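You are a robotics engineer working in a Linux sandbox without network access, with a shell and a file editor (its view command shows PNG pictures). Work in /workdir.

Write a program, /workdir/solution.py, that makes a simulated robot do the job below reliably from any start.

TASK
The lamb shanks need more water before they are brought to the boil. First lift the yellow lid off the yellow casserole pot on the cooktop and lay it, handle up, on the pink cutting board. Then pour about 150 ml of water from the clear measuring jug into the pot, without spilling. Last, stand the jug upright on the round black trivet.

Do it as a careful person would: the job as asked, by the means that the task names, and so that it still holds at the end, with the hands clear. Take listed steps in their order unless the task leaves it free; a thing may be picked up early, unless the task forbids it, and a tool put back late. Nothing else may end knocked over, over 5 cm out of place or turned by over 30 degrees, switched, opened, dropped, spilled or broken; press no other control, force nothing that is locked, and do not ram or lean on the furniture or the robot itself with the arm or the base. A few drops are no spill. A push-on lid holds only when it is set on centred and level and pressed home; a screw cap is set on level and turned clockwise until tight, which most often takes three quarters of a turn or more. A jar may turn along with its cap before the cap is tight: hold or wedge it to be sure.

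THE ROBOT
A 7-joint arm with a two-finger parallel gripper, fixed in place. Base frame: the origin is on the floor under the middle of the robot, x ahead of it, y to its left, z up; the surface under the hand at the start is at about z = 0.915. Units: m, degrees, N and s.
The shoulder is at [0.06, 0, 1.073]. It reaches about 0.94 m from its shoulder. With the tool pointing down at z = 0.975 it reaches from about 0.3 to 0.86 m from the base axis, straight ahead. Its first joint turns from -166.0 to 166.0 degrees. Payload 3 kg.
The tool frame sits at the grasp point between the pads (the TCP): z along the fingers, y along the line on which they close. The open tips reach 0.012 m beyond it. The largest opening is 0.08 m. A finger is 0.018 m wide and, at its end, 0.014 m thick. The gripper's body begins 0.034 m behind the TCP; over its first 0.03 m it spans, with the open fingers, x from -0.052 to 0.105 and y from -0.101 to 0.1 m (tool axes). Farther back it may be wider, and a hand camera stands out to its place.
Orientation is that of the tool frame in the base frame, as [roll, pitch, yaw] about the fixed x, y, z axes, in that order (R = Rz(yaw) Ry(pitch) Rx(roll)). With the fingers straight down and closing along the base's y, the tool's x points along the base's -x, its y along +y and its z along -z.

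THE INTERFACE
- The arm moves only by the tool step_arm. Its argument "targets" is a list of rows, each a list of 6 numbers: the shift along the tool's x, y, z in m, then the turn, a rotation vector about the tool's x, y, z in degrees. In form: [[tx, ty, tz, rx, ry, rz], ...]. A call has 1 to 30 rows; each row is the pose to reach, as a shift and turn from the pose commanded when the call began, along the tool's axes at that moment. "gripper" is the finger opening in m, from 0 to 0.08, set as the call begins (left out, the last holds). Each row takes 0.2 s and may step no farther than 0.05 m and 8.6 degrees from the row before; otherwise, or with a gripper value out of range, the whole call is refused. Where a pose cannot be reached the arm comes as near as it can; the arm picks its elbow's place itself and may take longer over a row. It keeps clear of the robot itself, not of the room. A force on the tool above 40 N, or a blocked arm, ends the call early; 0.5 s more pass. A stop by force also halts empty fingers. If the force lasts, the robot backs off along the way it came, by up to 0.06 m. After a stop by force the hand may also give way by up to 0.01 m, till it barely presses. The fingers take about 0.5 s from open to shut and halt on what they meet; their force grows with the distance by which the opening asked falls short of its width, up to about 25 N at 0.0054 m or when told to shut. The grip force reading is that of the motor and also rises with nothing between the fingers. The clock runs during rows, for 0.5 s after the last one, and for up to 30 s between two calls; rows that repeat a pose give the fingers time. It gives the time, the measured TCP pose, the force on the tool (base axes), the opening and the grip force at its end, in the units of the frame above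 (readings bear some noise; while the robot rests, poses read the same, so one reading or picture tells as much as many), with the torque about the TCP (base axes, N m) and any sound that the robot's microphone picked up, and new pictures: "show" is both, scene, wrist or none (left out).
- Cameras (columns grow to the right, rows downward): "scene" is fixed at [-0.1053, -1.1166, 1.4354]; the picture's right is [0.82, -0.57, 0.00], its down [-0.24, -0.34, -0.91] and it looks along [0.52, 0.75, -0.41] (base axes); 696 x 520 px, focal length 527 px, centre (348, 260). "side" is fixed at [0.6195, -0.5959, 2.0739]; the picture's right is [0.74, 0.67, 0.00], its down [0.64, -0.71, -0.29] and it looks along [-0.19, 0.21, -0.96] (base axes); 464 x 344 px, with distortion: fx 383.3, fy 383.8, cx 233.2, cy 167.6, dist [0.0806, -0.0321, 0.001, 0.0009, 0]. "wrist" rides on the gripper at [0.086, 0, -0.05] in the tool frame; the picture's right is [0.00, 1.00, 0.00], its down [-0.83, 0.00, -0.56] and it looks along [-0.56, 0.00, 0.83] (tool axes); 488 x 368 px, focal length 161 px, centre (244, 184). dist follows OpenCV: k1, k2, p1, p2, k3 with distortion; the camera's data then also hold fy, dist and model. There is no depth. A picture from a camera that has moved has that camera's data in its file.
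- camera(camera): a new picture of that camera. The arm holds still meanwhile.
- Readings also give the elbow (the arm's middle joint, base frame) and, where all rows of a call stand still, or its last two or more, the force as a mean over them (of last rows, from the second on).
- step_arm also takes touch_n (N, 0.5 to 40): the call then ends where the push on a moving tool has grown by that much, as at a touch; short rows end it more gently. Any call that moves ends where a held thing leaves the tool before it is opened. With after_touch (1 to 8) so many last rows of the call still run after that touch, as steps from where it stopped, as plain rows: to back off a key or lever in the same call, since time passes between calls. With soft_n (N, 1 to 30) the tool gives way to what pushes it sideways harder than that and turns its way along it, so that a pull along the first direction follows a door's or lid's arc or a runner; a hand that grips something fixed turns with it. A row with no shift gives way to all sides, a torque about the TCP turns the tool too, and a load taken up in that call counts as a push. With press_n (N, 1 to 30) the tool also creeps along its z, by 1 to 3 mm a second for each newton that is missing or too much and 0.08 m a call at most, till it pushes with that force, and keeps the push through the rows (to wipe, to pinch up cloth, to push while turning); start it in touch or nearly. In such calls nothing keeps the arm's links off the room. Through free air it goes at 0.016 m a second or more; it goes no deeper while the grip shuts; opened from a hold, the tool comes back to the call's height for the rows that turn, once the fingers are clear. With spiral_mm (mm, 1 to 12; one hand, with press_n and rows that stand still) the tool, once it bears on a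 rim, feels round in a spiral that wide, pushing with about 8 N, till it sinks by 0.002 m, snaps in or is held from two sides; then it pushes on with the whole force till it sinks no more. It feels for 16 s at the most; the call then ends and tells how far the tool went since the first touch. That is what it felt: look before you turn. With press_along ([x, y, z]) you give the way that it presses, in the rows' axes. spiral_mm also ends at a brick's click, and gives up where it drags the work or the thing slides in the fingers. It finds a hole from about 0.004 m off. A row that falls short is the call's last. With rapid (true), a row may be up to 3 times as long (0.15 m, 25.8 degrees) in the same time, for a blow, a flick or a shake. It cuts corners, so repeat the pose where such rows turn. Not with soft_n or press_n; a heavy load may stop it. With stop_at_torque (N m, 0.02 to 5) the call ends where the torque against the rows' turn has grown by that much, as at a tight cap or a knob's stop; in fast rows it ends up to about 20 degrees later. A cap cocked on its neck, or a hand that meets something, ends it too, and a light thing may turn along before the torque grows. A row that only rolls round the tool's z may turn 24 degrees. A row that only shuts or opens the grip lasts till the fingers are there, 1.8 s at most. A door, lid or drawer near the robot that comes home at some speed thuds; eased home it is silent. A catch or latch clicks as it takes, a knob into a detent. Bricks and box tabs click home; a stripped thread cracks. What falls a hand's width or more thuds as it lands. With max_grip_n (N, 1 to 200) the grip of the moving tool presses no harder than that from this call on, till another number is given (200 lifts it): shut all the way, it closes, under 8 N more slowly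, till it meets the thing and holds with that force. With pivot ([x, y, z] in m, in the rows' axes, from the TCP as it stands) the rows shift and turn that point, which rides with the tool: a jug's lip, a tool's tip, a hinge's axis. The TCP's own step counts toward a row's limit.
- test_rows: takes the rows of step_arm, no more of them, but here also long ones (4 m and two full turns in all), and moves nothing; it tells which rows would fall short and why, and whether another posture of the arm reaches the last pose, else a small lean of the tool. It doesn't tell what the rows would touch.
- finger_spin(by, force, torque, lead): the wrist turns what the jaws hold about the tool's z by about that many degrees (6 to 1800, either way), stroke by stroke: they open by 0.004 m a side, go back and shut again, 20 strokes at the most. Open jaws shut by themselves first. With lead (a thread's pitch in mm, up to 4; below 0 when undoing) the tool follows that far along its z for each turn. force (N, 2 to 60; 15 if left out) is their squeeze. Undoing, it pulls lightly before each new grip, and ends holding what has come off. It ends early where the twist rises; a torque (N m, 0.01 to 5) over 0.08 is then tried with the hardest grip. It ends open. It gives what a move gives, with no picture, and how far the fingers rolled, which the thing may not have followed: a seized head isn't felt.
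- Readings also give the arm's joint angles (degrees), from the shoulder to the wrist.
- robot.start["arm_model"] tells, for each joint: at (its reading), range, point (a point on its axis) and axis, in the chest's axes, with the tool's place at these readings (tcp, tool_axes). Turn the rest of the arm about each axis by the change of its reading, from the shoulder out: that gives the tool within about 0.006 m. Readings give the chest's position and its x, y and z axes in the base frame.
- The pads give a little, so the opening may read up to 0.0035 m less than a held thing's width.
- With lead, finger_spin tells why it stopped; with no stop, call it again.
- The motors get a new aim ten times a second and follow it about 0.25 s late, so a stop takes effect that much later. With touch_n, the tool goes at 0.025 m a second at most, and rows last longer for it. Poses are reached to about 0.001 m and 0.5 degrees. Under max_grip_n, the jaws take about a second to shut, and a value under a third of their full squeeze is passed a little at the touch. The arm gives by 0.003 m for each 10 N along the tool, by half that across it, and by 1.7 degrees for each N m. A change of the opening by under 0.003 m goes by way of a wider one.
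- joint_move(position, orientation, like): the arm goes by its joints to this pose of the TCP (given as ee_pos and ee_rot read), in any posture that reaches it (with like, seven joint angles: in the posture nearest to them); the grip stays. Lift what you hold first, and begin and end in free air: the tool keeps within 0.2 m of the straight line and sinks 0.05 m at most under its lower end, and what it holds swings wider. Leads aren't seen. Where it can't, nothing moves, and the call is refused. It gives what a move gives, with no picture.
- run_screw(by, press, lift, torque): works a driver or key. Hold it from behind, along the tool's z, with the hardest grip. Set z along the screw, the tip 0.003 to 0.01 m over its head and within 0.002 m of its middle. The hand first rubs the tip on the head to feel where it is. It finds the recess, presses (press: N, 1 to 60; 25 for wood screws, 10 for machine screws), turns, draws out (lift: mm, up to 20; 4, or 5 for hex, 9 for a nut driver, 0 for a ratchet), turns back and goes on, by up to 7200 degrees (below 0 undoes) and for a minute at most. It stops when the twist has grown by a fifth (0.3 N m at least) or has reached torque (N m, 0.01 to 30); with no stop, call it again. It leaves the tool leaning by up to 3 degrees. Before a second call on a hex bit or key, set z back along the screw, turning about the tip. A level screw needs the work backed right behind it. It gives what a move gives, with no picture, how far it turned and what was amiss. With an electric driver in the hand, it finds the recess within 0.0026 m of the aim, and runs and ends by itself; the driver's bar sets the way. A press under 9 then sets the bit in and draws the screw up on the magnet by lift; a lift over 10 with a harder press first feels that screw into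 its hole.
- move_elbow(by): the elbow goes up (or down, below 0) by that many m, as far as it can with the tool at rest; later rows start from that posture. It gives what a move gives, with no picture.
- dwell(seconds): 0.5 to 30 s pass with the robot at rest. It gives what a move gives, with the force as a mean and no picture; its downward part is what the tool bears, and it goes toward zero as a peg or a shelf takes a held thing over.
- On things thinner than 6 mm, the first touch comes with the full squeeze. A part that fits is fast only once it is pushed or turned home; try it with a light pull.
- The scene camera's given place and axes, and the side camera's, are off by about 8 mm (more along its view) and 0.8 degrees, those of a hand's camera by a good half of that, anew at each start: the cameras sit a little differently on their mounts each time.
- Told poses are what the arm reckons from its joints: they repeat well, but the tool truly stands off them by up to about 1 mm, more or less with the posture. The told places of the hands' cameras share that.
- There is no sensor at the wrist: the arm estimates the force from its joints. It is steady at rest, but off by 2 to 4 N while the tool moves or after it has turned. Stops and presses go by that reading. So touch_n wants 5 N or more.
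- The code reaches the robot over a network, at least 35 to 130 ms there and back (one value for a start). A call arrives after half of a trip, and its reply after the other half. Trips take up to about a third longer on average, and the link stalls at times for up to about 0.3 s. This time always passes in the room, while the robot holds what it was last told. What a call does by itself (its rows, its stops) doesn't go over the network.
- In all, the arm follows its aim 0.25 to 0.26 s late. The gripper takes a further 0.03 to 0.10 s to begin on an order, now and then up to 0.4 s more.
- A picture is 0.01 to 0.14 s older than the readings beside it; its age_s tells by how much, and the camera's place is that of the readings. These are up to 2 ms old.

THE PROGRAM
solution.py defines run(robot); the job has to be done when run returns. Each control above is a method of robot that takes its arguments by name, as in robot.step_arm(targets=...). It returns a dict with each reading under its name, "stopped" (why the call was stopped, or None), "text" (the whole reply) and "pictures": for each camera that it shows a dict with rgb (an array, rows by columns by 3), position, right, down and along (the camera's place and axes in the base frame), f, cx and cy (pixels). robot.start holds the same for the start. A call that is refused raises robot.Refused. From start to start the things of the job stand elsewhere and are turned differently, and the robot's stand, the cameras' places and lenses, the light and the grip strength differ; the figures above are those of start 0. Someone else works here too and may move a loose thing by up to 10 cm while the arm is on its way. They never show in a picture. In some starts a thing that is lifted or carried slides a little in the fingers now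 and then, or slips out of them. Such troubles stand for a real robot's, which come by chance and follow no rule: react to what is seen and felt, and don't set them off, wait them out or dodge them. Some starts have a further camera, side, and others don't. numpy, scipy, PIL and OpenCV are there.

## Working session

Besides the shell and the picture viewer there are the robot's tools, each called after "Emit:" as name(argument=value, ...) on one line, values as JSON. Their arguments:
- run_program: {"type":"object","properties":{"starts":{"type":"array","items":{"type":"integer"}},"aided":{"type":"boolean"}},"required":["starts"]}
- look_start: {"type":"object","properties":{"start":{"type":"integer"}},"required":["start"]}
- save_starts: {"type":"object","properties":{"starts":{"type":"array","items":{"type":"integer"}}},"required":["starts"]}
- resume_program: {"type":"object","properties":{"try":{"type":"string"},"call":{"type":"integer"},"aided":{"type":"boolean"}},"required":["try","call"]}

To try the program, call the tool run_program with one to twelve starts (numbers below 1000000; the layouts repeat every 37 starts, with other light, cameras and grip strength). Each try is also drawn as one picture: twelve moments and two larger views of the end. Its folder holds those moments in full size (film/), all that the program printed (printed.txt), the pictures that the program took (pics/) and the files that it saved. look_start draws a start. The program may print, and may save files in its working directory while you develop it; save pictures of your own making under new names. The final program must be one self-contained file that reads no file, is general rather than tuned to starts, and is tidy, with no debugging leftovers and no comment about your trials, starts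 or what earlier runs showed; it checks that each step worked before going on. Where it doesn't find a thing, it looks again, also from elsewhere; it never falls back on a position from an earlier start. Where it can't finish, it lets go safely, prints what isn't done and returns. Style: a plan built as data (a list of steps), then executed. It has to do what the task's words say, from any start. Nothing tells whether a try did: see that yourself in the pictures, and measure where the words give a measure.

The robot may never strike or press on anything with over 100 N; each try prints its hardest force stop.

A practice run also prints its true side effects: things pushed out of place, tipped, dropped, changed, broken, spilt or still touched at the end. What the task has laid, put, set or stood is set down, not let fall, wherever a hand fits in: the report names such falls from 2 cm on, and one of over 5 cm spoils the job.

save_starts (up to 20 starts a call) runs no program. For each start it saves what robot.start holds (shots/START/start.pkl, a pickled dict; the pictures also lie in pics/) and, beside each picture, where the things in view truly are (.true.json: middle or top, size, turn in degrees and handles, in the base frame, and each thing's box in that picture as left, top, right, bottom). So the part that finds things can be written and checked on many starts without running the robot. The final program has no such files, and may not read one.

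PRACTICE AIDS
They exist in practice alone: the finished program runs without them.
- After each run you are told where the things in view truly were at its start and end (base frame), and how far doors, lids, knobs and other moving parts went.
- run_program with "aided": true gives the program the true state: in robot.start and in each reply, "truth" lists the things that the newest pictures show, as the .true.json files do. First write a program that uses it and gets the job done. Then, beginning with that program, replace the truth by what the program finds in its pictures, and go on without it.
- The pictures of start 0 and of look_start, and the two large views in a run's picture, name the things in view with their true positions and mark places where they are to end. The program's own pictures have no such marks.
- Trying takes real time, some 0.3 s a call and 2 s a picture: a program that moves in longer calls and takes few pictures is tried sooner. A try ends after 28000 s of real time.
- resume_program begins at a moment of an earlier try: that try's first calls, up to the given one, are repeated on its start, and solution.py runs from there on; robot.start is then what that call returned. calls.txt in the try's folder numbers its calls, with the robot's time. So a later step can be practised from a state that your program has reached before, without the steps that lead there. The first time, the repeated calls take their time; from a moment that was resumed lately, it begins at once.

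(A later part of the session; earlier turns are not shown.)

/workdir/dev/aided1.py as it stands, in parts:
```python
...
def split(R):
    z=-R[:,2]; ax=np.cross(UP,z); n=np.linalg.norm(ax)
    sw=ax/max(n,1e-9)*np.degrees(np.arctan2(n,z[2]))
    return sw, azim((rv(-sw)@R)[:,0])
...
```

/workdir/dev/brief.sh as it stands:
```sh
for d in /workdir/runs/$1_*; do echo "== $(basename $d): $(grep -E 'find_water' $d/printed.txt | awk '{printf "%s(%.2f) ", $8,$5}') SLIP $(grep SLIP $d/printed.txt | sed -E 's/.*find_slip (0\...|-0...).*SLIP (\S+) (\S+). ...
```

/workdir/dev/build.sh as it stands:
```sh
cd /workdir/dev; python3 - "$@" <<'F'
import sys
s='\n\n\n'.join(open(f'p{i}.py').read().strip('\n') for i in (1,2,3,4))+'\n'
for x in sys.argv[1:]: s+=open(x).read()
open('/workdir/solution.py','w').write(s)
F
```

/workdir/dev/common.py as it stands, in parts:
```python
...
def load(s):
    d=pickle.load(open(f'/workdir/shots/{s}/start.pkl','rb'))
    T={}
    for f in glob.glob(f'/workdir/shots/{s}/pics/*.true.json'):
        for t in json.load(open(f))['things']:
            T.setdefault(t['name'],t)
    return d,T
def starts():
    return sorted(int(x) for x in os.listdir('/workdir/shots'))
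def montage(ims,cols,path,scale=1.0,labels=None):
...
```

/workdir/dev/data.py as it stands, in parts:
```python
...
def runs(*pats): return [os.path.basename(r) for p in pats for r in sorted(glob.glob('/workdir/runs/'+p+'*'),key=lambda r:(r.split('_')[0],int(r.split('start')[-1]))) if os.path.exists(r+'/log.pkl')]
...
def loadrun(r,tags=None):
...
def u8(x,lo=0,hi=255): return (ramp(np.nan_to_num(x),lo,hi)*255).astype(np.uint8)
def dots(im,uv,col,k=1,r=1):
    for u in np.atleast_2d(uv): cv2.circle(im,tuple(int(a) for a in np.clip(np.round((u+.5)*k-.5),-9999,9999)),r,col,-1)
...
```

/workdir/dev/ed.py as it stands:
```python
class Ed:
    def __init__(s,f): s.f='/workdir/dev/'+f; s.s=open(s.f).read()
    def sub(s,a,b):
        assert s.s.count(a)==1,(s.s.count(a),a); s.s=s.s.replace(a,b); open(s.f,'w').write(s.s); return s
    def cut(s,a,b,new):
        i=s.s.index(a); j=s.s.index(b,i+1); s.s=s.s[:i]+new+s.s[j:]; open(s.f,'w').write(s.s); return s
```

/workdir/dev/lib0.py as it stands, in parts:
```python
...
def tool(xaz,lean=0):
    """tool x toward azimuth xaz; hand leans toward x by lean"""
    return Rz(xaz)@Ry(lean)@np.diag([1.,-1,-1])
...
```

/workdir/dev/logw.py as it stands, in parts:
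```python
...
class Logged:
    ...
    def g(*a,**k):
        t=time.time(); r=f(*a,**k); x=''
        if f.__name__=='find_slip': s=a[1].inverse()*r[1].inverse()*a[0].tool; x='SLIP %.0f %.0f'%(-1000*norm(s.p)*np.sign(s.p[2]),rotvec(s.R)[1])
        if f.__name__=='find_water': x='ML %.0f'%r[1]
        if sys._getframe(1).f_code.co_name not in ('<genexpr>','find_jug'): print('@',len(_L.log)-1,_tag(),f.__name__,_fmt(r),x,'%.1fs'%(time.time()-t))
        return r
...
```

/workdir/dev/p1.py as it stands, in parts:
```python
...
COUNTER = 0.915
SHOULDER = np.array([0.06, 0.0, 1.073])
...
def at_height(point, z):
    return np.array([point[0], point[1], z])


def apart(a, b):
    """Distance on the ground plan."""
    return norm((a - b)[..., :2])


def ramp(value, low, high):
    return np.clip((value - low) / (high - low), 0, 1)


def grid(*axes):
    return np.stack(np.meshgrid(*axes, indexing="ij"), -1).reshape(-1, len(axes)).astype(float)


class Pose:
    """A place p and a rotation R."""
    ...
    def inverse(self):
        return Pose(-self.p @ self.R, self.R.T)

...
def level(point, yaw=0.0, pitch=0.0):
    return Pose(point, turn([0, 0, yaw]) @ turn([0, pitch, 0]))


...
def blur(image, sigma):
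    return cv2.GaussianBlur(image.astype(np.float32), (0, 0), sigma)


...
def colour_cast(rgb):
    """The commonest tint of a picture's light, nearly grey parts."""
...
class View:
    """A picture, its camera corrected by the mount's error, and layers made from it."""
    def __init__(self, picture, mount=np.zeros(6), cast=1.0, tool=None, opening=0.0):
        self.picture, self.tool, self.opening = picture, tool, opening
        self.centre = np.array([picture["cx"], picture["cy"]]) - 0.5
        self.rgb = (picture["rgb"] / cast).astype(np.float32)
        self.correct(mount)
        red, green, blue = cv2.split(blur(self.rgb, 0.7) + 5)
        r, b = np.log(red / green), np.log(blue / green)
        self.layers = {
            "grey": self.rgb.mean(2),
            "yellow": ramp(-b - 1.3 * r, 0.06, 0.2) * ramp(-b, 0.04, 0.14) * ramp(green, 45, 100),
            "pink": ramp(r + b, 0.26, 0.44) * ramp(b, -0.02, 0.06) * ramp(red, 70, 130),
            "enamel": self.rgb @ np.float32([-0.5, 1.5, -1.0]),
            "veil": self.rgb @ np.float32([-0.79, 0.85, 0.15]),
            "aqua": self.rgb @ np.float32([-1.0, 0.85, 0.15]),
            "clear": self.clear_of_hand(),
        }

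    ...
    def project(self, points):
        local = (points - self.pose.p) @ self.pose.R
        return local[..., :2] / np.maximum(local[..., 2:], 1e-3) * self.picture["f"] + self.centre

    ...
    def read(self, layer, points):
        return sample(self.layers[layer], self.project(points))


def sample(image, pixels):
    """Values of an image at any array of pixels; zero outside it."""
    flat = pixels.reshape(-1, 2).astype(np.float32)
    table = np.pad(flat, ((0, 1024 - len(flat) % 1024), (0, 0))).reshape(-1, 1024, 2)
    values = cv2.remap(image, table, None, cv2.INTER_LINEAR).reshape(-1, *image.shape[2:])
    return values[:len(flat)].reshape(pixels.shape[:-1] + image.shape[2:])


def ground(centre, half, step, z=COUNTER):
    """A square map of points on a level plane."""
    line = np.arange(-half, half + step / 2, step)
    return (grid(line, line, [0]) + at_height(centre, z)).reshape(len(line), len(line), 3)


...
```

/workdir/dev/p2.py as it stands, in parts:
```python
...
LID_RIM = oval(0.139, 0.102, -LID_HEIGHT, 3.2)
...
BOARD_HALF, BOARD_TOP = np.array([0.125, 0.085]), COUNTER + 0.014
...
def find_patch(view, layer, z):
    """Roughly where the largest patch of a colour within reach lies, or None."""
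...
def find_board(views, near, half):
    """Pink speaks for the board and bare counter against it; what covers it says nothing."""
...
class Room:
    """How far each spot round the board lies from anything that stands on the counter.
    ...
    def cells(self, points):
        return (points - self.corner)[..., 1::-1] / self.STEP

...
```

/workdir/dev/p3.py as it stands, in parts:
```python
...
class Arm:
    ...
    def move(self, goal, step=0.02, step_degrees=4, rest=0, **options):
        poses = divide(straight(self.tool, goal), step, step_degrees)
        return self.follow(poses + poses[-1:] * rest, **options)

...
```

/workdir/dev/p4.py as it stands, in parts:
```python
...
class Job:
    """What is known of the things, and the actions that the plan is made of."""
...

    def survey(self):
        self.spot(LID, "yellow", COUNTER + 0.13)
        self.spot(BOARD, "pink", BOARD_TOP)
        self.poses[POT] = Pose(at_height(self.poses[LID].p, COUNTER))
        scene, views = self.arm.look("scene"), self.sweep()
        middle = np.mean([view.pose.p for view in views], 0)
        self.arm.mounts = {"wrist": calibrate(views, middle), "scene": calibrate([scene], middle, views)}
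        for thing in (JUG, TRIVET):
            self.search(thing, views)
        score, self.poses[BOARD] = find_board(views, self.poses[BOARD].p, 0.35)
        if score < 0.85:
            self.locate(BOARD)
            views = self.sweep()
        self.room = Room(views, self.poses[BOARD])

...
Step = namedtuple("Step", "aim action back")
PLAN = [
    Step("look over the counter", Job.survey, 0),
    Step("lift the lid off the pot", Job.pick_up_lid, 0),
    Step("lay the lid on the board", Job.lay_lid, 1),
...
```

View /workdir/runs/032_start60/film.png

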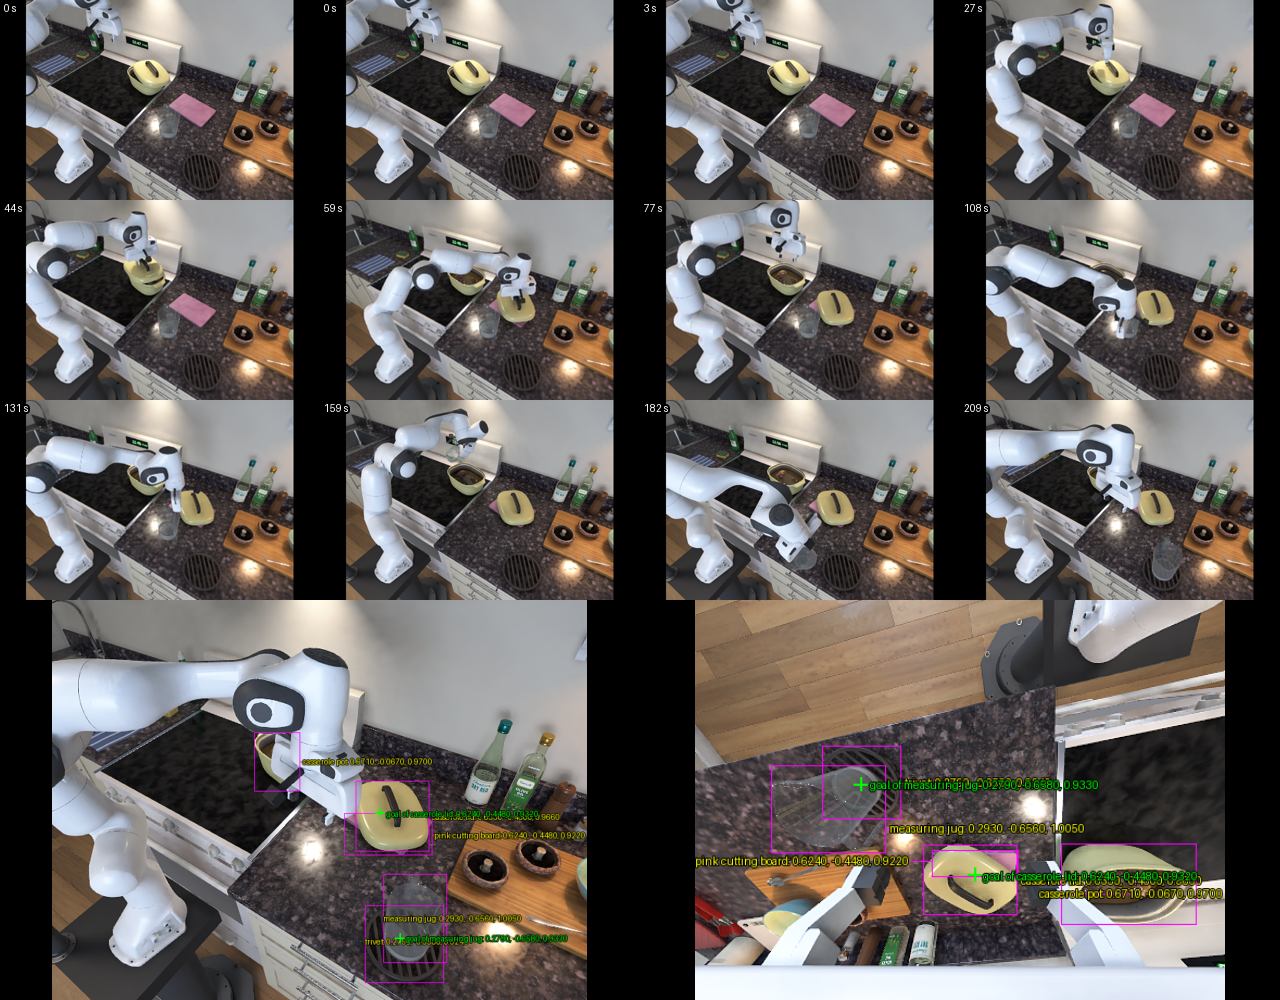

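```bash
cd /workdir/dev; python3 - <<'F'
from data import *
from common import load
out=[]
for s in range(37):
    d,T=load(s); pot=T['casserole pot']; F=level(pot['centre'],pot['yaw']+105)
    out.append((d['ee_pos'][2],s,apart(np.array(d['ee_pos']),SHOULDER),*F.inverse()(d['ee_pos'])[:2],d['ee_rot'][0],d['ee_rot'][1]))
o=np.array(sorted(out)); print(o[:3]); print(o[-8:]); print(o[:,2].min(),o[:,2].max())
V=loadrun('032_start62',('survey.sweep',))
ims=[]
for vs in (V[:6],V[6:]):
    s,b=find_board(vs,np.array([.61,-.43,0]),.35); R=Room(vs,b)
    plane=ground(b.p,.36,.004); im=u8(np.mean([sample(v.rgb,v.project(plane)) for v in vs],0)).copy()
    im[abs(R.gaps)<.005]=(255,0,0); dots(im,R.cells(level((.581,-.446,0),-70)(LID_RIM)),(0,255,0),r=0); ims.append(cv2.resize(im,None,fx=2,fy=2))
ims+= [u8(V[0].rgb),u8(V[0].layers['pink'],0,1)]
montage(ims,4,'/tmp/a.png')
F
```

```text
[[   1.256    8.       0.391   -0.29    -0.157  180.       0.   ]
 [   1.256   35.       0.379   -0.458   -0.281  179.9      0.   ]
 [   1.258   27.       0.458   -0.25    -0.015 -179.9      0.1  ]]
[[   1.351   28.       0.509   -0.331   -0.322  180.       0.   ]
 [   1.353   13.       0.352   -0.272   -0.032  180.       0.   ]
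 [   1.355    4.       0.473   -0.232   -0.082 -179.9      0.1  ]
 [   1.356   14.       0.409   -0.493   -0.234  180.       0.   ]
 [   1.357    5.       0.369   -0.58    -0.252  180.      -0.2  ]
 [   1.357   10.       0.43    -0.223   -0.07  -180.       0.   ]
 [   1.363   24.       0.322   -0.344   -0.064 -179.8      0.   ]
 [   1.364   30.       0.469   -0.33    -0.414 -180.       0.   ]]
0.32240229527718933 0.5463950951463602
```

View /tmp/a.png

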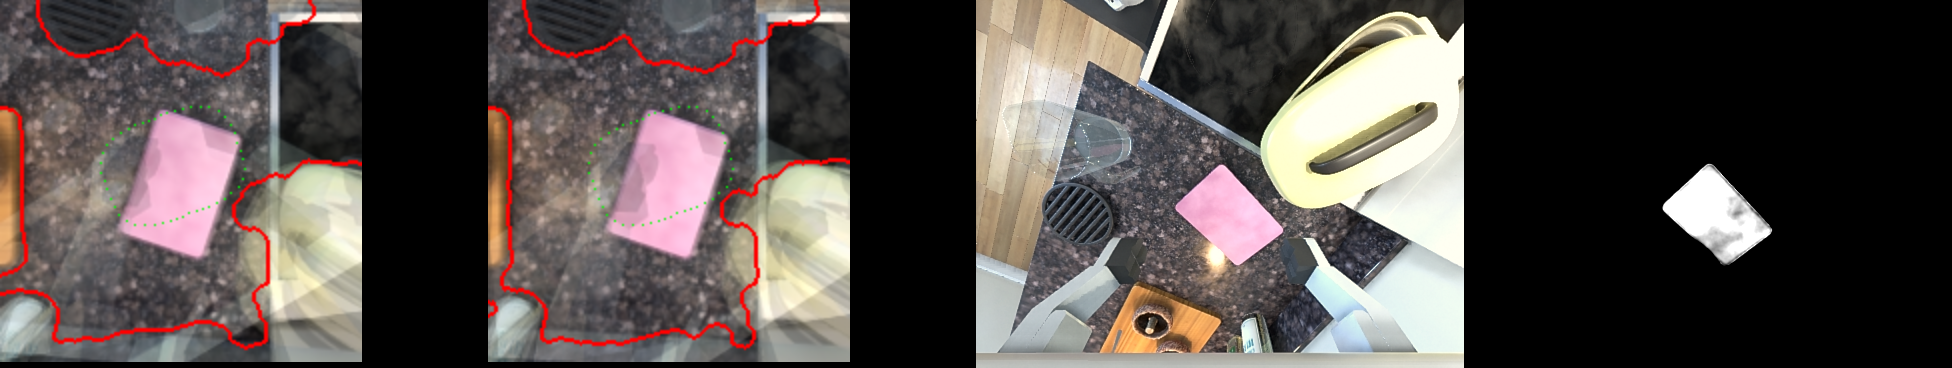

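Emit:
save_starts(starts=[5000,5001,5002,5003,5004,5005,5006,5007,5008,5009,5010,5011,5012,5013,5014,5015,5016,5017,5018,5019])

```text
shots/5000: start.pkl, pics/000_scene.true.json, pics/000_wrist.true.json, pics/000_side.true.json
shots/5001: start.pkl, pics/000_scene.true.json, pics/000_wrist.true.json, pics/000_side.true.json
shots/5002: start.pkl, pics/000_scene.true.json, pics/000_wrist.true.json, pics/000_side.true.json
shots/5003: start.pkl, pics/000_scene.true.json, pics/000_wrist.true.json, pics/000_side.true.json
shots/5004: start.pkl, pics/000_scene.true.json, pics/000_wrist.true.json, pics/000_side.true.json
shots/5005: start.pkl, pics/000_scene.true.json, pics/000_wrist.true.json, pics/000_side.true.json
shots/5006: start.pkl, pics/000_scene.true.json, pics/000_wrist.true.json, pics/000_side.true.json
shots/5007: start.pkl, pics/000_scene.true.json, pics/000_wrist.true.json, pics/000_side.true.json
shots/5008: start.pkl, pics/000_scene.true.json, pics/000_wrist.true.json, pics/000_side.true.json
shots/5009: start.pkl, pics/000_scene.true.json, pics/000_wrist.true.json, pics/000_side.true.json
shots/5010: start.pkl, pics/000_scene.true.json, pics/000_wrist.true.json, pics/000_side.true.json
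shots/5011: start.pkl, pics/000_scene.true.json, pics/000_wrist.true.json, pics/000_side.true.json
shots/5012: start.pkl, pics/000_scene.true.json, pics/000_wrist.true.json, pics/000_side.true.json
shots/5013: start.pkl, pics/000_scene.true.json, pics/000_wrist.true.json, pics/000_side.true.json
shots/5014: start.pkl, pics/000_scene.true.json, pics/000_wrist.true.json, pics/000_side.true.json
shots/5015: start.pkl, pics/000_scene.true.json, pics/000_wrist.true.json, pics/000_side.true.json
shots/5016: start.pkl, pics/000_scene.true.json, pics/000_wrist.true.json, pics/000_side.true.json
shots/5017: start.pkl, pics/000_scene.true.json, pics/000_wrist.true.json, pics/000_side.true.json
shots/5018: start.pkl, pics/000_scene.true.json, pics/000_wrist.true.json, pics/000_side.true.json
shots/5019: start.pkl, pics/000_scene.true.json, pics/000_wrist.true.json, pics/000_side.true.json
```

Emit:
save_starts(starts=[5020,5021,5022,5023,5024,5025,5026,5027,5028,5029,5030,5031,5032,5033,5034,5035,5036,5037,5038,5039])

```text
shots/5020: start.pkl, pics/000_scene.true.json, pics/000_wrist.true.json, pics/000_side.true.json
shots/5021: start.pkl, pics/000_scene.true.json, pics/000_wrist.true.json, pics/000_side.true.json
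shots/5022: start.pkl, pics/000_scene.true.json, pics/000_wrist.true.json, pics/000_side.true.json
shots/5023: start.pkl, pics/000_scene.true.json, pics/000_wrist.true.json, pics/000_side.true.json
shots/5024: start.pkl, pics/000_scene.true.json, pics/000_wrist.true.json, pics/000_side.true.json
shots/5025: start.pkl, pics/000_scene.true.json, pics/000_wrist.true.json, pics/000_side.true.json
shots/5026: start.pkl, pics/000_scene.true.json, pics/000_wrist.true.json, pics/000_side.true.json
shots/5027: start.pkl, pics/000_scene.true.json, pics/000_wrist.true.json, pics/000_side.true.json
shots/5028: start.pkl, pics/000_scene.true.json, pics/000_wrist.true.json, pics/000_side.true.json
shots/5029: start.pkl, pics/000_scene.true.json, pics/000_wrist.true.json, pics/000_side.true.json
shots/5030: start.pkl, pics/000_scene.true.json, pics/000_wrist.true.json, pics/000_side.true.json
shots/5031: start.pkl, pics/000_scene.true.json, pics/000_wrist.true.json, pics/000_side.true.json
shots/5032: start.pkl, pics/000_scene.true.json, pics/000_wrist.true.json, pics/000_side.true.json
shots/5033: start.pkl, pics/000_scene.true.json, pics/000_wrist.true.json, pics/000_side.true.json
shots/5034: start.pkl, pics/000_scene.true.json, pics/000_wrist.true.json, pics/000_side.true.json
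shots/5035: start.pkl, pics/000_scene.true.json, pics/000_wrist.true.json, pics/000_side.true.json
shots/5036: start.pkl, pics/000_scene.true.json, pics/000_wrist.true.json, pics/000_side.true.json
shots/5037: start.pkl, pics/000_scene.true.json, pics/000_wrist.true.json, pics/000_side.true.json
shots/5038: start.pkl, pics/000_scene.true.json, pics/000_wrist.true.json, pics/000_side.true.json
shots/5039: start.pkl, pics/000_scene.true.json, pics/000_wrist.true.json, pics/000_side.true.json
```

Emit:
save_starts(starts=[5040,5041,5042,5043,5044,5045,5046,5047,5048,5049,5050,5051,5052,5053,5054,5055,5056,5057,5058,5059])

```text
shots/5040: start.pkl, pics/000_scene.true.json, pics/000_wrist.true.json, pics/000_side.true.json
shots/5041: start.pkl, pics/000_scene.true.json, pics/000_wrist.true.json, pics/000_side.true.json
shots/5042: start.pkl, pics/000_scene.true.json, pics/000_wrist.true.json, pics/000_side.true.json
shots/5043: start.pkl, pics/000_scene.true.json, pics/000_wrist.true.json, pics/000_side.true.json
shots/5044: start.pkl, pics/000_scene.true.json, pics/000_wrist.true.json, pics/000_side.true.json
shots/5045: start.pkl, pics/000_scene.true.json, pics/000_wrist.true.json, pics/000_side.true.json
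shots/5046: start.pkl, pics/000_scene.true.json, pics/000_wrist.true.json, pics/000_side.true.json
shots/5047: start.pkl, pics/000_scene.true.json, pics/000_wrist.true.json, pics/000_side.true.json
shots/5048: start.pkl, pics/000_scene.true.json, pics/000_wrist.true.json, pics/000_side.true.json
shots/5049: start.pkl, pics/000_scene.true.json, pics/000_wrist.true.json, pics/000_side.true.json
shots/5050: start.pkl, pics/000_scene.true.json, pics/000_wrist.true.json, pics/000_side.true.json
shots/5051: start.pkl, pics/000_scene.true.json, pics/000_wrist.true.json, pics/000_side.true.json
shots/5052: start.pkl, pics/000_scene.true.json, pics/000_wrist.true.json, pics/000_side.true.json
shots/5053: start.pkl, pics/000_scene.true.json, pics/000_wrist.true.json, pics/000_side.true.json
shots/5054: start.pkl, pics/000_scene.true.json, pics/000_wrist.true.json, pics/000_side.true.json
shots/5055: start.pkl, pics/000_scene.true.json, pics/000_wrist.true.json, pics/000_side.true.json
shots/5056: start.pkl, pics/000_scene.true.json, pics/000_wrist.true.json, pics/000_side.true.json
shots/5057: start.pkl, pics/000_scene.true.json, pics/000_wrist.true.json, pics/000_side.true.json
shots/5058: start.pkl, pics/000_scene.true.json, pics/000_wrist.true.json, pics/000_side.true.json
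shots/5059: start.pkl, pics/000_scene.true.json, pics/000_wrist.true.json, pics/000_side.true.json
```

```bash
cd /workdir/dev; cat > t25.py <<'F'
from data import *
from common import load,starts
rows=[]
for s in starts():
    d,T=load(s); p=d['pictures']['scene']; v=View(p,cast=colour_cast(p['rgb']))
    b=T['pink cutting board']; l=T['casserole lid']
    pb=find_patch(v,'pink',BOARD_TOP); pl=find_patch(v,'yellow',COUNTER+.13)
    pts=level(b['centre'],b['yaw'])(grid(np.linspace(-.06,.06,9),np.linspace(-.03,.03,5),[.007]))
    c=sample(p['rgb'].astype(np.float32),v.project(pts))
    rows.append((v.read('pink',pts).mean(),s,*np.median(c,0),9 if pb is None else apart(pb,np.array(b['centre'])),9 if pl is None else apart(pl,np.array(l['centre']))))
rows=np.array(sorted(rows)); np.set_printoptions(precision=2); print(rows[:5]); print(rows[np.argsort(-rows[:,-1])[:3]]); print(rows[np.argsort(-rows[:,-2])[:3]]); print('green range',rows[:,3].min(),rows[:,3].max())
rows=[]
for r in runs('013','014','015','017','018','032'):
    V=loadrun(r,('survey','survey.sweep')); V=[v for v in V if v.tag.startswith('survey')][:6]; b=V[0].K['board']
    pts=level(b['centre'],b['yaw'])(grid(np.linspace(-.1,.1,9),np.linspace(-.06,.06,5),[.007])); v=V[0]
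    rows.append((find_board(V,np.array(b['centre']),.2)[0],int(r.split('start')[1]),*np.median(sample(v.picture['rgb'].astype(np.float32),v.project(pts)),0),*np.median(sample(v.rgb,v.project(pts)),0)))
rows=np.array(sorted(rows)); print(rows[:5]); print(np.sort(rows[:,3]))
F
python3 t25.py
```

```text
[[   0.81    3.    181.67  126.    144.      0.06    0.05]
 [   0.96 5042.    153.88  105.56  133.69    0.03    0.01]
 [   0.98 5058.    182.34  135.75  162.11    0.03    0.06]
 [   0.99 5025.    205.77  141.5   161.18    0.01    0.04]
 [   0.99   26.    187.08  131.66  148.75    0.01    0.06]]
[[   1.     24.    176.03  103.1   116.44    0.03    0.15]
 [   1.   5009.    166.51  120.63  144.34    0.04    0.13]
 [   1.   5035.    160.66  101.85  129.6     0.05    0.13]]
[[  1.    39.   155.44 104.29 134.93   0.06   0.12]
 [  0.81   3.   181.67 126.   144.     0.06   0.05]
 [  1.     6.   201.05 142.81 171.5    0.06   0.1 ]]
green range 94.615234375 153.1748046875
[[  0.85  62.   254.21 194.78 238.   266.82 194.78 226.08]
 [  0.93  49.   221.84 153.25 180.03 215.56 153.25 174.24]
 [  0.95  60.   226.18 155.17 173.59 218.83 155.17 176.93]
 [  0.95  57.   177.43 118.26 141.26 174.5  118.26 134.91]
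 [  0.95  34.   234.12 156.66 175.75 232.26 156.66 169.22]]
[103.22 110.31 111.01 111.97 112.19 113.31 113.62 115.79 116.84 118.   118.26 118.95 119.78 120.   120.   120.33 120.69 124.02 124.3  124.44 124.76 125.25 126.34 127.71 128.   129.28 129.33 129.44
 129.81 130.02 130.53 130.79 131.32 131.37 132.34 134.47 134.75 136.81 138.65 139.18 139.22 139.73 147.96 153.25 155.17 156.61 156.66 160.2  194.78]
```

```bash
cd /workdir/dev; cat > t26.py <<'F'
from data import *
from common import load,starts
rows=[]
def row(s,p,T):
    v=View(p); out=[s]
    for n,loc in (('pink cutting board',grid(np.linspace(-.08,.08,9),np.linspace(-.05,.05,5),[.007])),('casserole lid',grid(np.linspace(-.08,.08,9),[-.05,.05],[0]))):
        b=T[n]; pts=level(b['centre'],b['yaw'])(loc); c=sample(p['rgb'].astype(np.float32),v.project(pts))
        out+=list(np.median(c,0))
    cast=colour_cast(p['rgb']); g=p['rgb'].mean(2).astype(np.float32)
    return out+[100*cast[0],100*cast[2],np.median(g[-8:,150:350]),10*np.std((g-blur(g,2))[-12:-3,150:350])]
for s in starts():
    d,T=load(s); rows.append(row(s,d['pictures']['wrist'],T))
L=pickle.load(open('/workdir/runs/032_start62/log.pkl','rb')); rows.append(row(62,L[0][1]['pictures']['wrist'],{t['name']:t for t in L[0][1]['truth']}))
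rows=np.array(rows); np.set_printoptions(precision=0)
for k in (6,7,8,10): o=rows[np.argsort(rows[:,k])]; print(k); print(o[:3]); print(o[-4:])
F
python3 t26.py
```

```text
6
[[  3. 162. 103. 125.   0.   0.   0.  99. 105. 165.  12.]
 [ 14. 162. 106. 132.   0.   0.   0. 102. 101. 127.   9.]
 [ 30. 164. 109. 128.   0.   0.   0.  96. 103. 156.  23.]]
[[5029.  238.  155.  178.  209.  218.  200.  105.   99.  249.   12.]
 [5027.  254.  184.  211.  247.  252.  200.  105.  101.  251.   11.]
 [  62.  232.  175.  219.  254.  254.  211.   95.  105.  242.   11.]
 [5059.  254.  222.  253.  254.  254.  247.  103.  104.  237.   22.]]
7
[[  33.  164.  121.  151.  147.  167.  148.   93.  104.  209.    9.]
 [5058.  160.  112.  144.  134.  148.  167.   93.  109.  194.    5.]
 [5028.  164.  113.  142.  117.  136.  152.   93.  108.  196.   13.]]
[[5029.  238.  155.  178.  209.  218.  200.  105.   99.  249.   12.]
 [  23.  196.  131.  153.  234.  211.  146.  105.   99.  192.   18.]
 [  18.  224.  147.  181.  252.  251.  184.  105.  102.  251.   16.]
 [5006.  235.  148.  177.  189.  173.  143.  107.  103.  223.   12.]]
8
[[  28.  149.   99.  119.    0.    0.    0.  102.   97.   91.    9.]
 [5056.  235.  161.  176.  254.  254.  176.  104.   97.  251.   11.]
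 [5009.  177.  122.  154.    0.    0.    0.  103.   97.  116.   20.]]
[[5028.  164.  113.  142.  117.  136.  152.   93.  108.  196.   13.]
 [5047.  217.  161.  201.  250.  254.  199.   95.  108.  254.    5.]
 [5058.  160.  112.  144.  134.  148.  167.   93.  109.  194.    5.]
 [5038.  197.  134.  174.  225.  211.  164.   99.  115.  201.    6.]]
10
[[5047.  217.  161.  201.  250.  254.  199.   95.  108.  254.    5.]
 [5017.  212.  145.  178.  142.  130.  122.  103.  104.  250.    5.]
 [5024.  195.  131.  162.   67.   73.   89.  100.  105.  240.    5.]]
[[  32.  171.  112.  138.  215.  195.  135.  102.  102.  170.  141.]
 [  17.  191.  132.  153.  177.  165.  116.  100.  100.  151.  147.]
 [  27.  209.  159.  197.  227.  242.  192.   94.  107.  134.  151.]
 [5032.  216.  150.  184.  212.  199.  164.  102.  103.  190.  183.]]
```

```bash
cd /workdir/dev; python3 - <<'F'
from data import *
from common import load
ims=[];lab=[]
for s in (5059,5027,5047,5038):
    p=load(s)[0]['pictures']['wrist']; v=View(p,cast=colour_cast(p['rgb']))
    ims+=[p['rgb'],u8(np.dstack([v.layers['pink'],v.layers['yellow'],0*v.layers['pink']]),0,1)]; lab+=[s,'']
montage(ims,4,'/tmp/a.png',.9,lab)
F
```

```text
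(no output)
```

View /tmp/a.png

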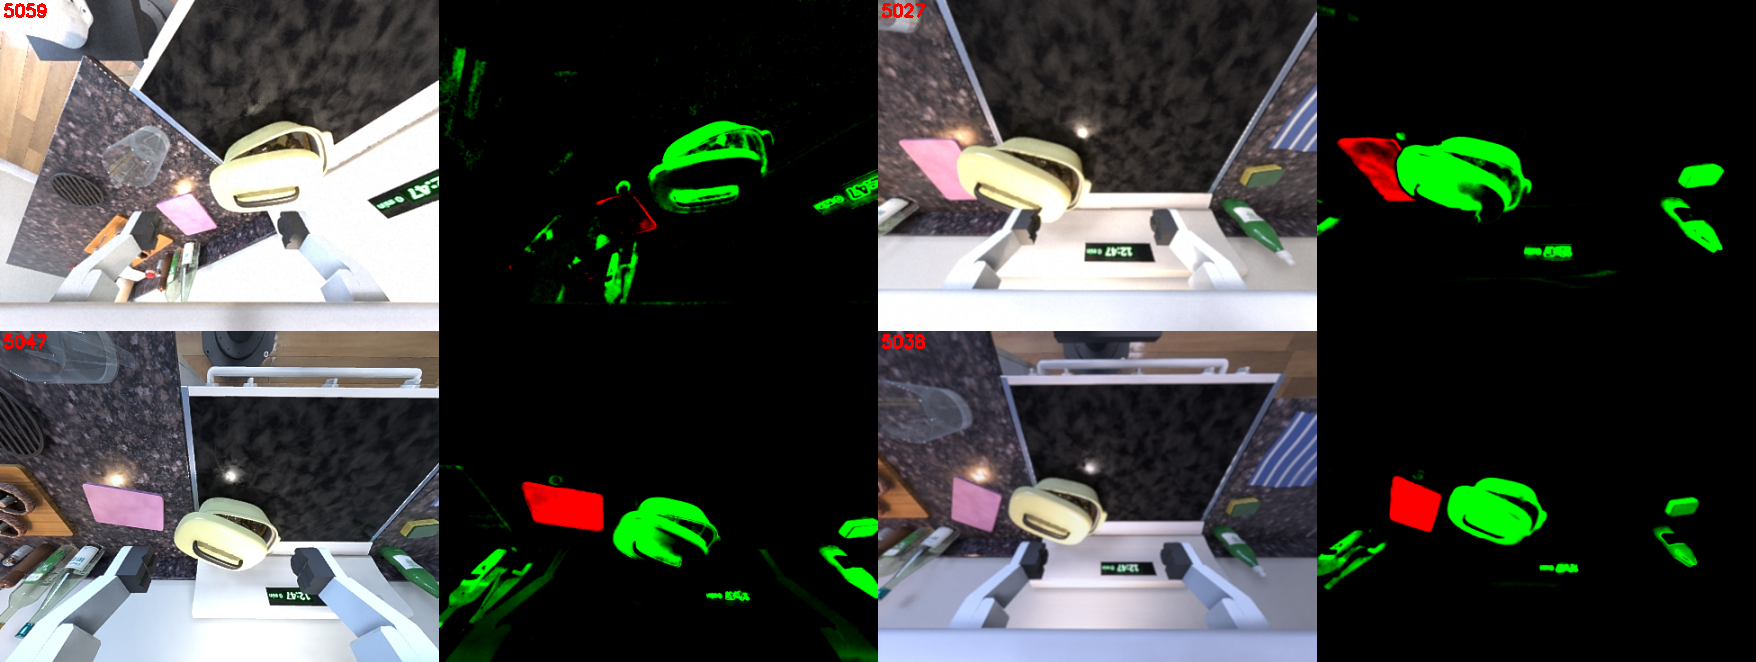

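```bash
cd /workdir/dev; python3 - <<'F'
from ed import Ed
e=Ed('p1.py')
e.sub('''        self.rgb = (picture["rgb"] / cast).astype(np.float32)
''','''        white = 254 / np.max(cast)
        self.rgb = np.minimum(picture["rgb"] / cast, white).astype(np.float32)
''')
e.sub('''        r, b = np.log(red / green), np.log(blue / green)
''','''        r, b, headroom = np.log(np.float32([red / green, blue / green, (white + 9) / green]))
        pinkness = (r + b) / (np.minimum(headroom, 0.4) + np.minimum(headroom, 0.2))
''')
e.sub("ramp(r + b, 0.26, 0.44)","ramp(pinkness, 0.43, 0.73)")
e=Ed('p4.py')
e.sub('''    def survey(self):
''','''    def duck(self):
        self.arm.move(Pose(at_height(self.arm.tool.p, COUNTER + 0.32), self.arm.tool.R))

    def survey(self):
''')
e.sub('''PLAN = [
''','''PLAN = [
    Step("come down from under the hood", Job.duck, 0),
''')
F
python3 t25.py | sed -n '1,3p;6,7p;9,10p;13,15p'; sh build.sh logw.py
```

```text
[[   0.81    3.    181.67  126.    144.      0.06    0.05]
 [   0.96 5042.    153.88  105.56  133.69    0.03    0.01]
 [   0.98 5058.    182.34  135.75  162.11    0.02    0.06]
[[   1.     24.    176.03  103.1   116.44    0.03    0.16]
 [   1.   5009.    166.51  120.63  144.34    0.04    0.13]
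[[  1.    39.   155.44 104.29 134.93   0.06   0.12]
 [  0.81   3.   181.67 126.   144.     0.06   0.05]
[[  0.95  57.   177.43 118.26 141.26 174.5  118.26 134.91]
 [  0.96  34.   234.12 156.66 175.75 232.26 156.66 169.22]
 [  0.96   0.   181.32 126.34 152.89 181.87 126.34 151.34]
```

Emit:
run_program(starts=[5059,5027,5047,5038,5056,5009], aided=true)

```text
start 5059: the program ran to its end; ended at 451 s after 266 calls; force stops 0; side effects: none; picture: runs/036_start5059/film.png
truly, at the start (base frame, m): casserole lid middle [0.45, 0.579, 1.06], turned -74.0 degrees; pink cutting board middle [0.735, 0.323, 0.922], turned 24.0 degrees; measuring jug middle [0.381, 0.245, 0.987], turned -50.0 degrees; casserole pot middle [0.415, 0.604, 0.97], turned -60.0 degrees; trivet top [0.576, -0.081, 0.933], turned -178.0 degrees; onion wedge middle [0.364, 0.554, 0.969], turned 89.0 degrees; onion wedge middle [0.338, 0.599, 0.97], turned 117.0 degrees; lamb shank middle [0.401, 0.554, 0.952], turned -56.0 degrees; lamb shank middle [0.373, 0.671, 0.956], turned -153.0 degrees
truly, at the end (base frame, m): casserole lid middle [0.45, 0.579, 1.06], turned -74.0 degrees; pink cutting board middle [0.735, 0.323, 0.922], turned 24.0 degrees; measuring jug middle [0.381, 0.245, 0.987], turned -50.0 degrees; casserole pot middle [0.415, 0.604, 0.97], turned -60.0 degrees; trivet top [0.576, -0.081, 0.933], turned -178.0 degrees; lid middle [0.979, 0.315, 1.202], turned -45.0 degrees; mushroom gills middle [0.819, 0.063, 0.958], turned -25.0 degrees; mushroom gills middle [0.832, 0.067, 0.958], turned -25.0 degrees; mushroom gills middle [0.808, 0.048, 0.958], turned -25.0 degrees; red wine bottle middle [0.979, 0.315, 1.063], turned -45.0 degrees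; mushroom gills middle [0.852, 0.058, 0.958], turned -25.0 degrees; mushroom stem middle [0.834, 0.035, 0.969], turned -25.0 degrees; mushroom gills middle [0.803, 0.029, 0.958], turned -25.0 degrees; mushroom gills middle [0.864, 0.048, 0.958], turned -25.0 degrees; portobello mushroom middle [0.834, 0.035, 0.951], turned -25.0 degrees; mushroom gills middle [0.809, 0.017, 0.958], turned -25.0 degrees
truly, parts that move: back right burner knob turns from 0 (shut) to 190 (open) degrees: 0 at the start, 0 to 0 on the way, 0 at the end; front right burner knob turns from 0 (shut) to 190 (open) degrees: 0 at the start, 0 to 0 on the way, 0 at the end

start 5027: the program ran to its end; ended at 178 s after 100 calls; force stops 0; side effects: none; picture: runs/036_start5027/film.png
truly, at the start (base frame, m): casserole lid middle [0.678, -0.209, 1.06], turned -119.0 degrees; pink cutting board middle [0.708, -0.494, 0.922], turned 1.0 degrees; measuring jug middle [0.294, -0.371, 0.987], turned 90.0 degrees; casserole pot middle [0.671, -0.166, 0.97], turned -105.0 degrees; trivet top [0.415, -0.642, 0.933], turned 0.0 degrees; onion wedge middle [0.612, -0.115, 0.97], turned 72.0 degrees; onion wedge middle [0.665, -0.12, 0.981], turned -148.0 degrees; onion wedge middle [0.599, -0.166, 0.969], turned 44.0 degrees; lamb shank middle [0.626, -0.192, 0.952], turned -101.0 degrees; lamb shank middle [0.689, -0.089, 0.956], turned 162.0 degrees
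truly, at the end (base frame, m): casserole lid middle [0.687, -0.513, 0.966], turned -39.0 degrees; pink cutting board middle [0.708, -0.494, 0.922], turned 1.0 degrees; measuring jug middle [0.422, -0.629, 1.005], turned 62.0 degrees; casserole pot middle [0.671, -0.166, 0.97], turned -105.0 degrees; trivet top [0.415, -0.642, 0.933], turned 0.0 degrees; trivet middle [0.415, -0.642, 0.924], turned 0.0 degrees; front right burner knob middle [0.274, -0.23, 0.848], turned to 0.0 degrees (shut 0.0, open 190.0); onion wedge middle [0.599, -0.166, 0.969], turned 44.0 degrees
truly, parts that move: oven dial turns from 0 (shut) to 240 (open) degrees: 0 at the start, 0 to 0 on the way, 0 at the end; front right burner knob turns from 0 (shut) to 190 (open) degrees: 0 at the start, 0 to 0 on the way, 0 at the end; back right burner knob turns from 0 (shut) to 190 (open) degrees: 0 at the start, 0 to 0 on the way, 0 at the end; top kitchen unit drawer slides from 0 (shut) to 635 (open) mm: 0 at the start, 0 to 0 on the way, 0 at the end

start 5047: the program ran to its end; ended at 201 s after 112 calls; force stops 0; side effects: none; picture: runs/036_start5047/film.png
truly, at the start (base frame, m): casserole lid middle [0.728, -0.109, 1.06], turned -119.0 degrees; pink cutting board middle [0.679, -0.438, 0.922], turned 79.0 degrees; measuring jug middle [0.274, -0.357, 0.987], turned 79.0 degrees; casserole pot middle [0.721, -0.066, 0.97], turned -105.0 degrees; trivet top [0.4, -0.651, 0.933], turned 179.0 degrees; onion wedge middle [0.662, -0.015, 0.97], turned 72.0 degrees; lamb shank middle [0.676, -0.092, 0.952], turned -101.0 degrees; onion wedge middle [0.715, -0.02, 0.981], turned -148.0 degrees
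truly, at the end (base frame, m): casserole lid middle [0.68, -0.44, 0.966], turned 149.0 degrees; pink cutting board middle [0.679, -0.438, 0.922], turned 79.0 degrees; measuring jug middle [0.407, -0.638, 1.005], turned 62.0 degrees; casserole pot middle [0.721, -0.066, 0.97], turned -105.0 degrees; trivet top [0.4, -0.651, 0.933], turned 179.0 degrees; trivet middle [0.4, -0.651, 0.924], turned 179.0 degrees
truly, parts that move: front right burner knob turns from 0 (shut) to 190 (open) degrees: 0 at the start, 0 to 0 on the way, 0 at the end; back right burner knob turns from 0 (shut) to 190 (open) degrees: 0 at the start, 0 to 0 on the way, 0 at the end; top kitchen unit drawer slides from 0 (shut) to 635 (open) mm: 0 at the start, 0 to 0 on the way, 0 at the end; oven dial turns from 0 (shut) to 240 (open) degrees: 0 at the start, 0 to 0 on the way, 0 at the end

start 5038: the program ran to its end; ended at 237 s after 125 calls; force stops 0; side effects: none; picture: runs/036_start5038/film.png
truly, at the start (base frame, m): casserole lid middle [0.678, -0.159, 1.06], turned -119.0 degrees; pink cutting board middle [0.714, -0.519, 0.922], turned -32.0 degrees; measuring jug middle [0.359, -0.427, 0.987], turned -63.0 degrees; casserole pot middle [0.671, -0.117, 0.97], turned -105.0 degrees; trivet top [0.292, -0.721, 0.933], turned 57.0 degrees
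truly, at the end (base frame, m): casserole lid middle [0.713, -0.517, 0.966], turned -72.0 degrees; pink cutting board middle [0.714, -0.519, 0.922], turned -32.0 degrees; measuring jug middle [0.299, -0.709, 1.005], turned 72.0 degrees; casserole pot middle [0.671, -0.117, 0.97], turned -105.0 degrees; trivet top [0.292, -0.721, 0.933], turned 57.0 degrees; trivet middle [0.292, -0.721, 0.924], turned 57.0 degrees
truly, parts that move: back right burner knob turns from 0 (shut) to 190 (open) degrees: 0 at the start, 0 to 0 on the way, 0 at the end; oven dial turns from 0 (shut) to 240 (open) degrees: 0 at the start, 0 to 0 on the way, 0 at the end; front right burner knob turns from 0 (shut) to 190 (open) degrees: 0 at the start, 0 to 0 on the way, 0 at the end; top kitchen unit drawer slides from 0 (shut) to 635 (open) mm: 0 at the start, 0 to 0 on the way, 0 at the end; second kitchen unit drawer slides from 0 (shut) to 635 (open) mm: 0 at the start, 0 to 0 on the way, 0 at the end

start 5056: the program ran to its end; ended at 177 s after 98 calls; force stops 0; side effects: none; picture: runs/036_start5056/film.png
truly, at the start (base frame, m): casserole lid middle [0.678, -0.159, 1.06], turned -119.0 degrees; pink cutting board middle [0.641, -0.56, 0.922], turned -20.0 degrees; measuring jug middle [0.372, -0.42, 0.987], turned 46.0 degrees; casserole pot middle [0.671, -0.116, 0.97], turned -105.0 degrees; trivet top [0.324, -0.753, 0.933], turned 131.0 degrees
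truly, at the end (base frame, m): casserole lid middle [0.643, -0.558, 0.966], turned -90.0 degrees; pink cutting board middle [0.641, -0.56, 0.922], turned -20.0 degrees; measuring jug middle [0.32, -0.736, 1.005], turned 112.0 degrees; casserole pot middle [0.671, -0.116, 0.97], turned -105.0 degrees; trivet top [0.324, -0.753, 0.933], turned 131.0 degrees
truly, parts that move: front right burner knob turns from 0 (shut) to 190 (open) degrees: 0 at the start, 0 to 0 on the way, 0 at the end; back right burner knob turns from 0 (shut) to 190 (open) degrees: 0 at the start, 0 to 0 on the way, 0 at the end; oven dial turns from 0 (shut) to 240 (open) degrees: 0 at the start, 0 to 0 on the way, 0 at the end; top kitchen unit drawer slides from 0 (shut) to 635 (open) mm: 0 at the start, 0 to 0 on the way, 0 at the end

start 5009: the program ran to its end; ended at 185 s after 105 calls; force stops 0; side effects: none; picture: runs/036_start5009/film.png
truly, at the start (base frame, m): casserole lid middle [0.209, 0.728, 1.06], turned -29.0 degrees; pink cutting board middle [0.539, 0.722, 0.922], turned -115.0 degrees; measuring jug middle [0.373, 0.461, 0.987], turned -174.0 degrees; casserole pot middle [0.166, 0.721, 0.97], turned -15.0 degrees; trivet top [0.744, 0.388, 0.933], turned 81.0 degrees
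truly, at the end (base frame, m): casserole lid middle [0.539, 0.72, 0.966], turned -156.0 degrees; pink cutting board middle [0.539, 0.722, 0.922], turned -115.0 degrees; measuring jug middle [0.727, 0.383, 1.005], turned -158.0 degrees; casserole pot middle [0.166, 0.721, 0.97], turned -15.0 degrees; trivet top [0.744, 0.388, 0.933], turned 81.0 degrees
truly, parts that move: front right burner knob turns from 0 (shut) to 190 (open) degrees: 0 at the start, 0 to 0 on the way, 0 at the end; back right burner knob turns from 0 (shut) to 190 (open) degrees: 0 at the start, 0 to 0 on the way, 0 at the end; oven dial turns from 0 (shut) to 240 (open) degrees: 0 at the start, 0 to 0 on the way, 0 at the end; top kitchen unit drawer slides from 0 (shut) to 635 (open) mm: 0 at the start, 0 to 0 on the way, 0 at the end
```

```bash
cd /workdir/dev; sh brief.sh 033; cat > scores.py <<'F'
import sys,glob,re,collections
D=collections.defaultdict(list)
for p in sys.argv[1:]:
    for f in glob.glob(f'/workdir/runs/{p}_*/printed.txt'):
        for l in open(f):
            w=l.split()
            if w and w[0]=='@' and w[3]!='calibrate': D[w[2]+' '+w[3]].append((round(float(w[4]),2),int(f.split('start')[1].split('/')[0])))
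for k,v in D.items(): v.sort(); print('%-46s n=%d med %.2f low'%(k,len(v),v[len(v)//2][0]),' '.join('%.2f@%d'%x for x in v[:3]))
F
python3 scores.py 017 032 033
```

```text
== 033_*:  SLIP 
survey.search find_jug                         n=20 med 0.63 low 0.53@50 0.54@63 0.56@54
survey.search find_trivet                      n=20 med 0.81 low 0.71@65 0.74@41 0.77@45
survey find_board                              n=20 med 0.98 low 0.82@62 0.94@49 0.95@60
pick_up_lid.locate find_lid                    n=23 med 0.51 low 0.43@39 0.47@39 0.47@62
pick_up_lid.take fit_lid                       n=20 med 0.49 low 0.42@66 0.44@63 0.45@43
pick_up_lid.check_grip find_slip               n=20 med 0.34 low 0.09@40 0.23@39 0.25@65
lay_lid.has_moved find_board                   n=40 med 0.98 low 0.05@42 0.13@39 0.62@65
lay_lid.check_grip find_slip                   n=20 med 0.33 low 0.10@40 0.16@65 0.18@39
check_lid.locate find_lid                      n=20 med 0.53 low 0.47@39 0.49@63 0.50@66
find_pot_and_trivet.locate find_pot            n=28 med 0.42 low 0.37@62 0.38@66 0.39@62
find_pot_and_trivet.locate find_trivet         n=20 med 0.84 low 0.74@64 0.74@65 0.76@41
pick_up_jug.locate find_jug                    n=24 med 0.62 low 0.53@50 0.53@66 0.54@48
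pick_up_jug.gauge find_water                   n=21 med 0.56 low 0.54@39 0.54@39 0.54@40
pick_up_jug.take fit_jug                       n=24 med 0.61 low 0.51@43 0.51@47 0.51@50
pick_up_jug.check_grip find_slip               n=22 med 0.54 low 0.36@65 0.37@39 0.42@39
pour.check_grip find_slip                      n=34 med 0.51 low 0.39@49 0.41@45 0.42@65
pour.has_moved find_pot                        n=17 med 0.42 low 0.22@64 0.35@39 0.36@42
pour.gauge find_water                          n=17 med 0.37 low 0.24@45 0.24@65 0.29@63
stand_jug.has_moved find_trivet                n=51 med 0.75 low 0.21@65 0.25@60 0.27@64
stand_jug.check_grip find_slip                 n=25 med 0.55 low 0.45@48 0.46@63 0.51@38
check_jug.locate find_jug                      n=17 med 0.66 low 0.61@48 0.61@52 0.64@45
check_jug.gauge find_water                     n=17 med 0.52 low 0.34@63 0.44@38 0.46@66
survey.locate find_board                       n=1 med 0.89 low 0.89@62grep: /workdir/runs/033_*/printed.txt: No such file or directory
grep: /workdir/runs/033_*/printed.txt: No such file or directory
grep: /workdir/runs/033_*/printed.txt: No such file or directory
```

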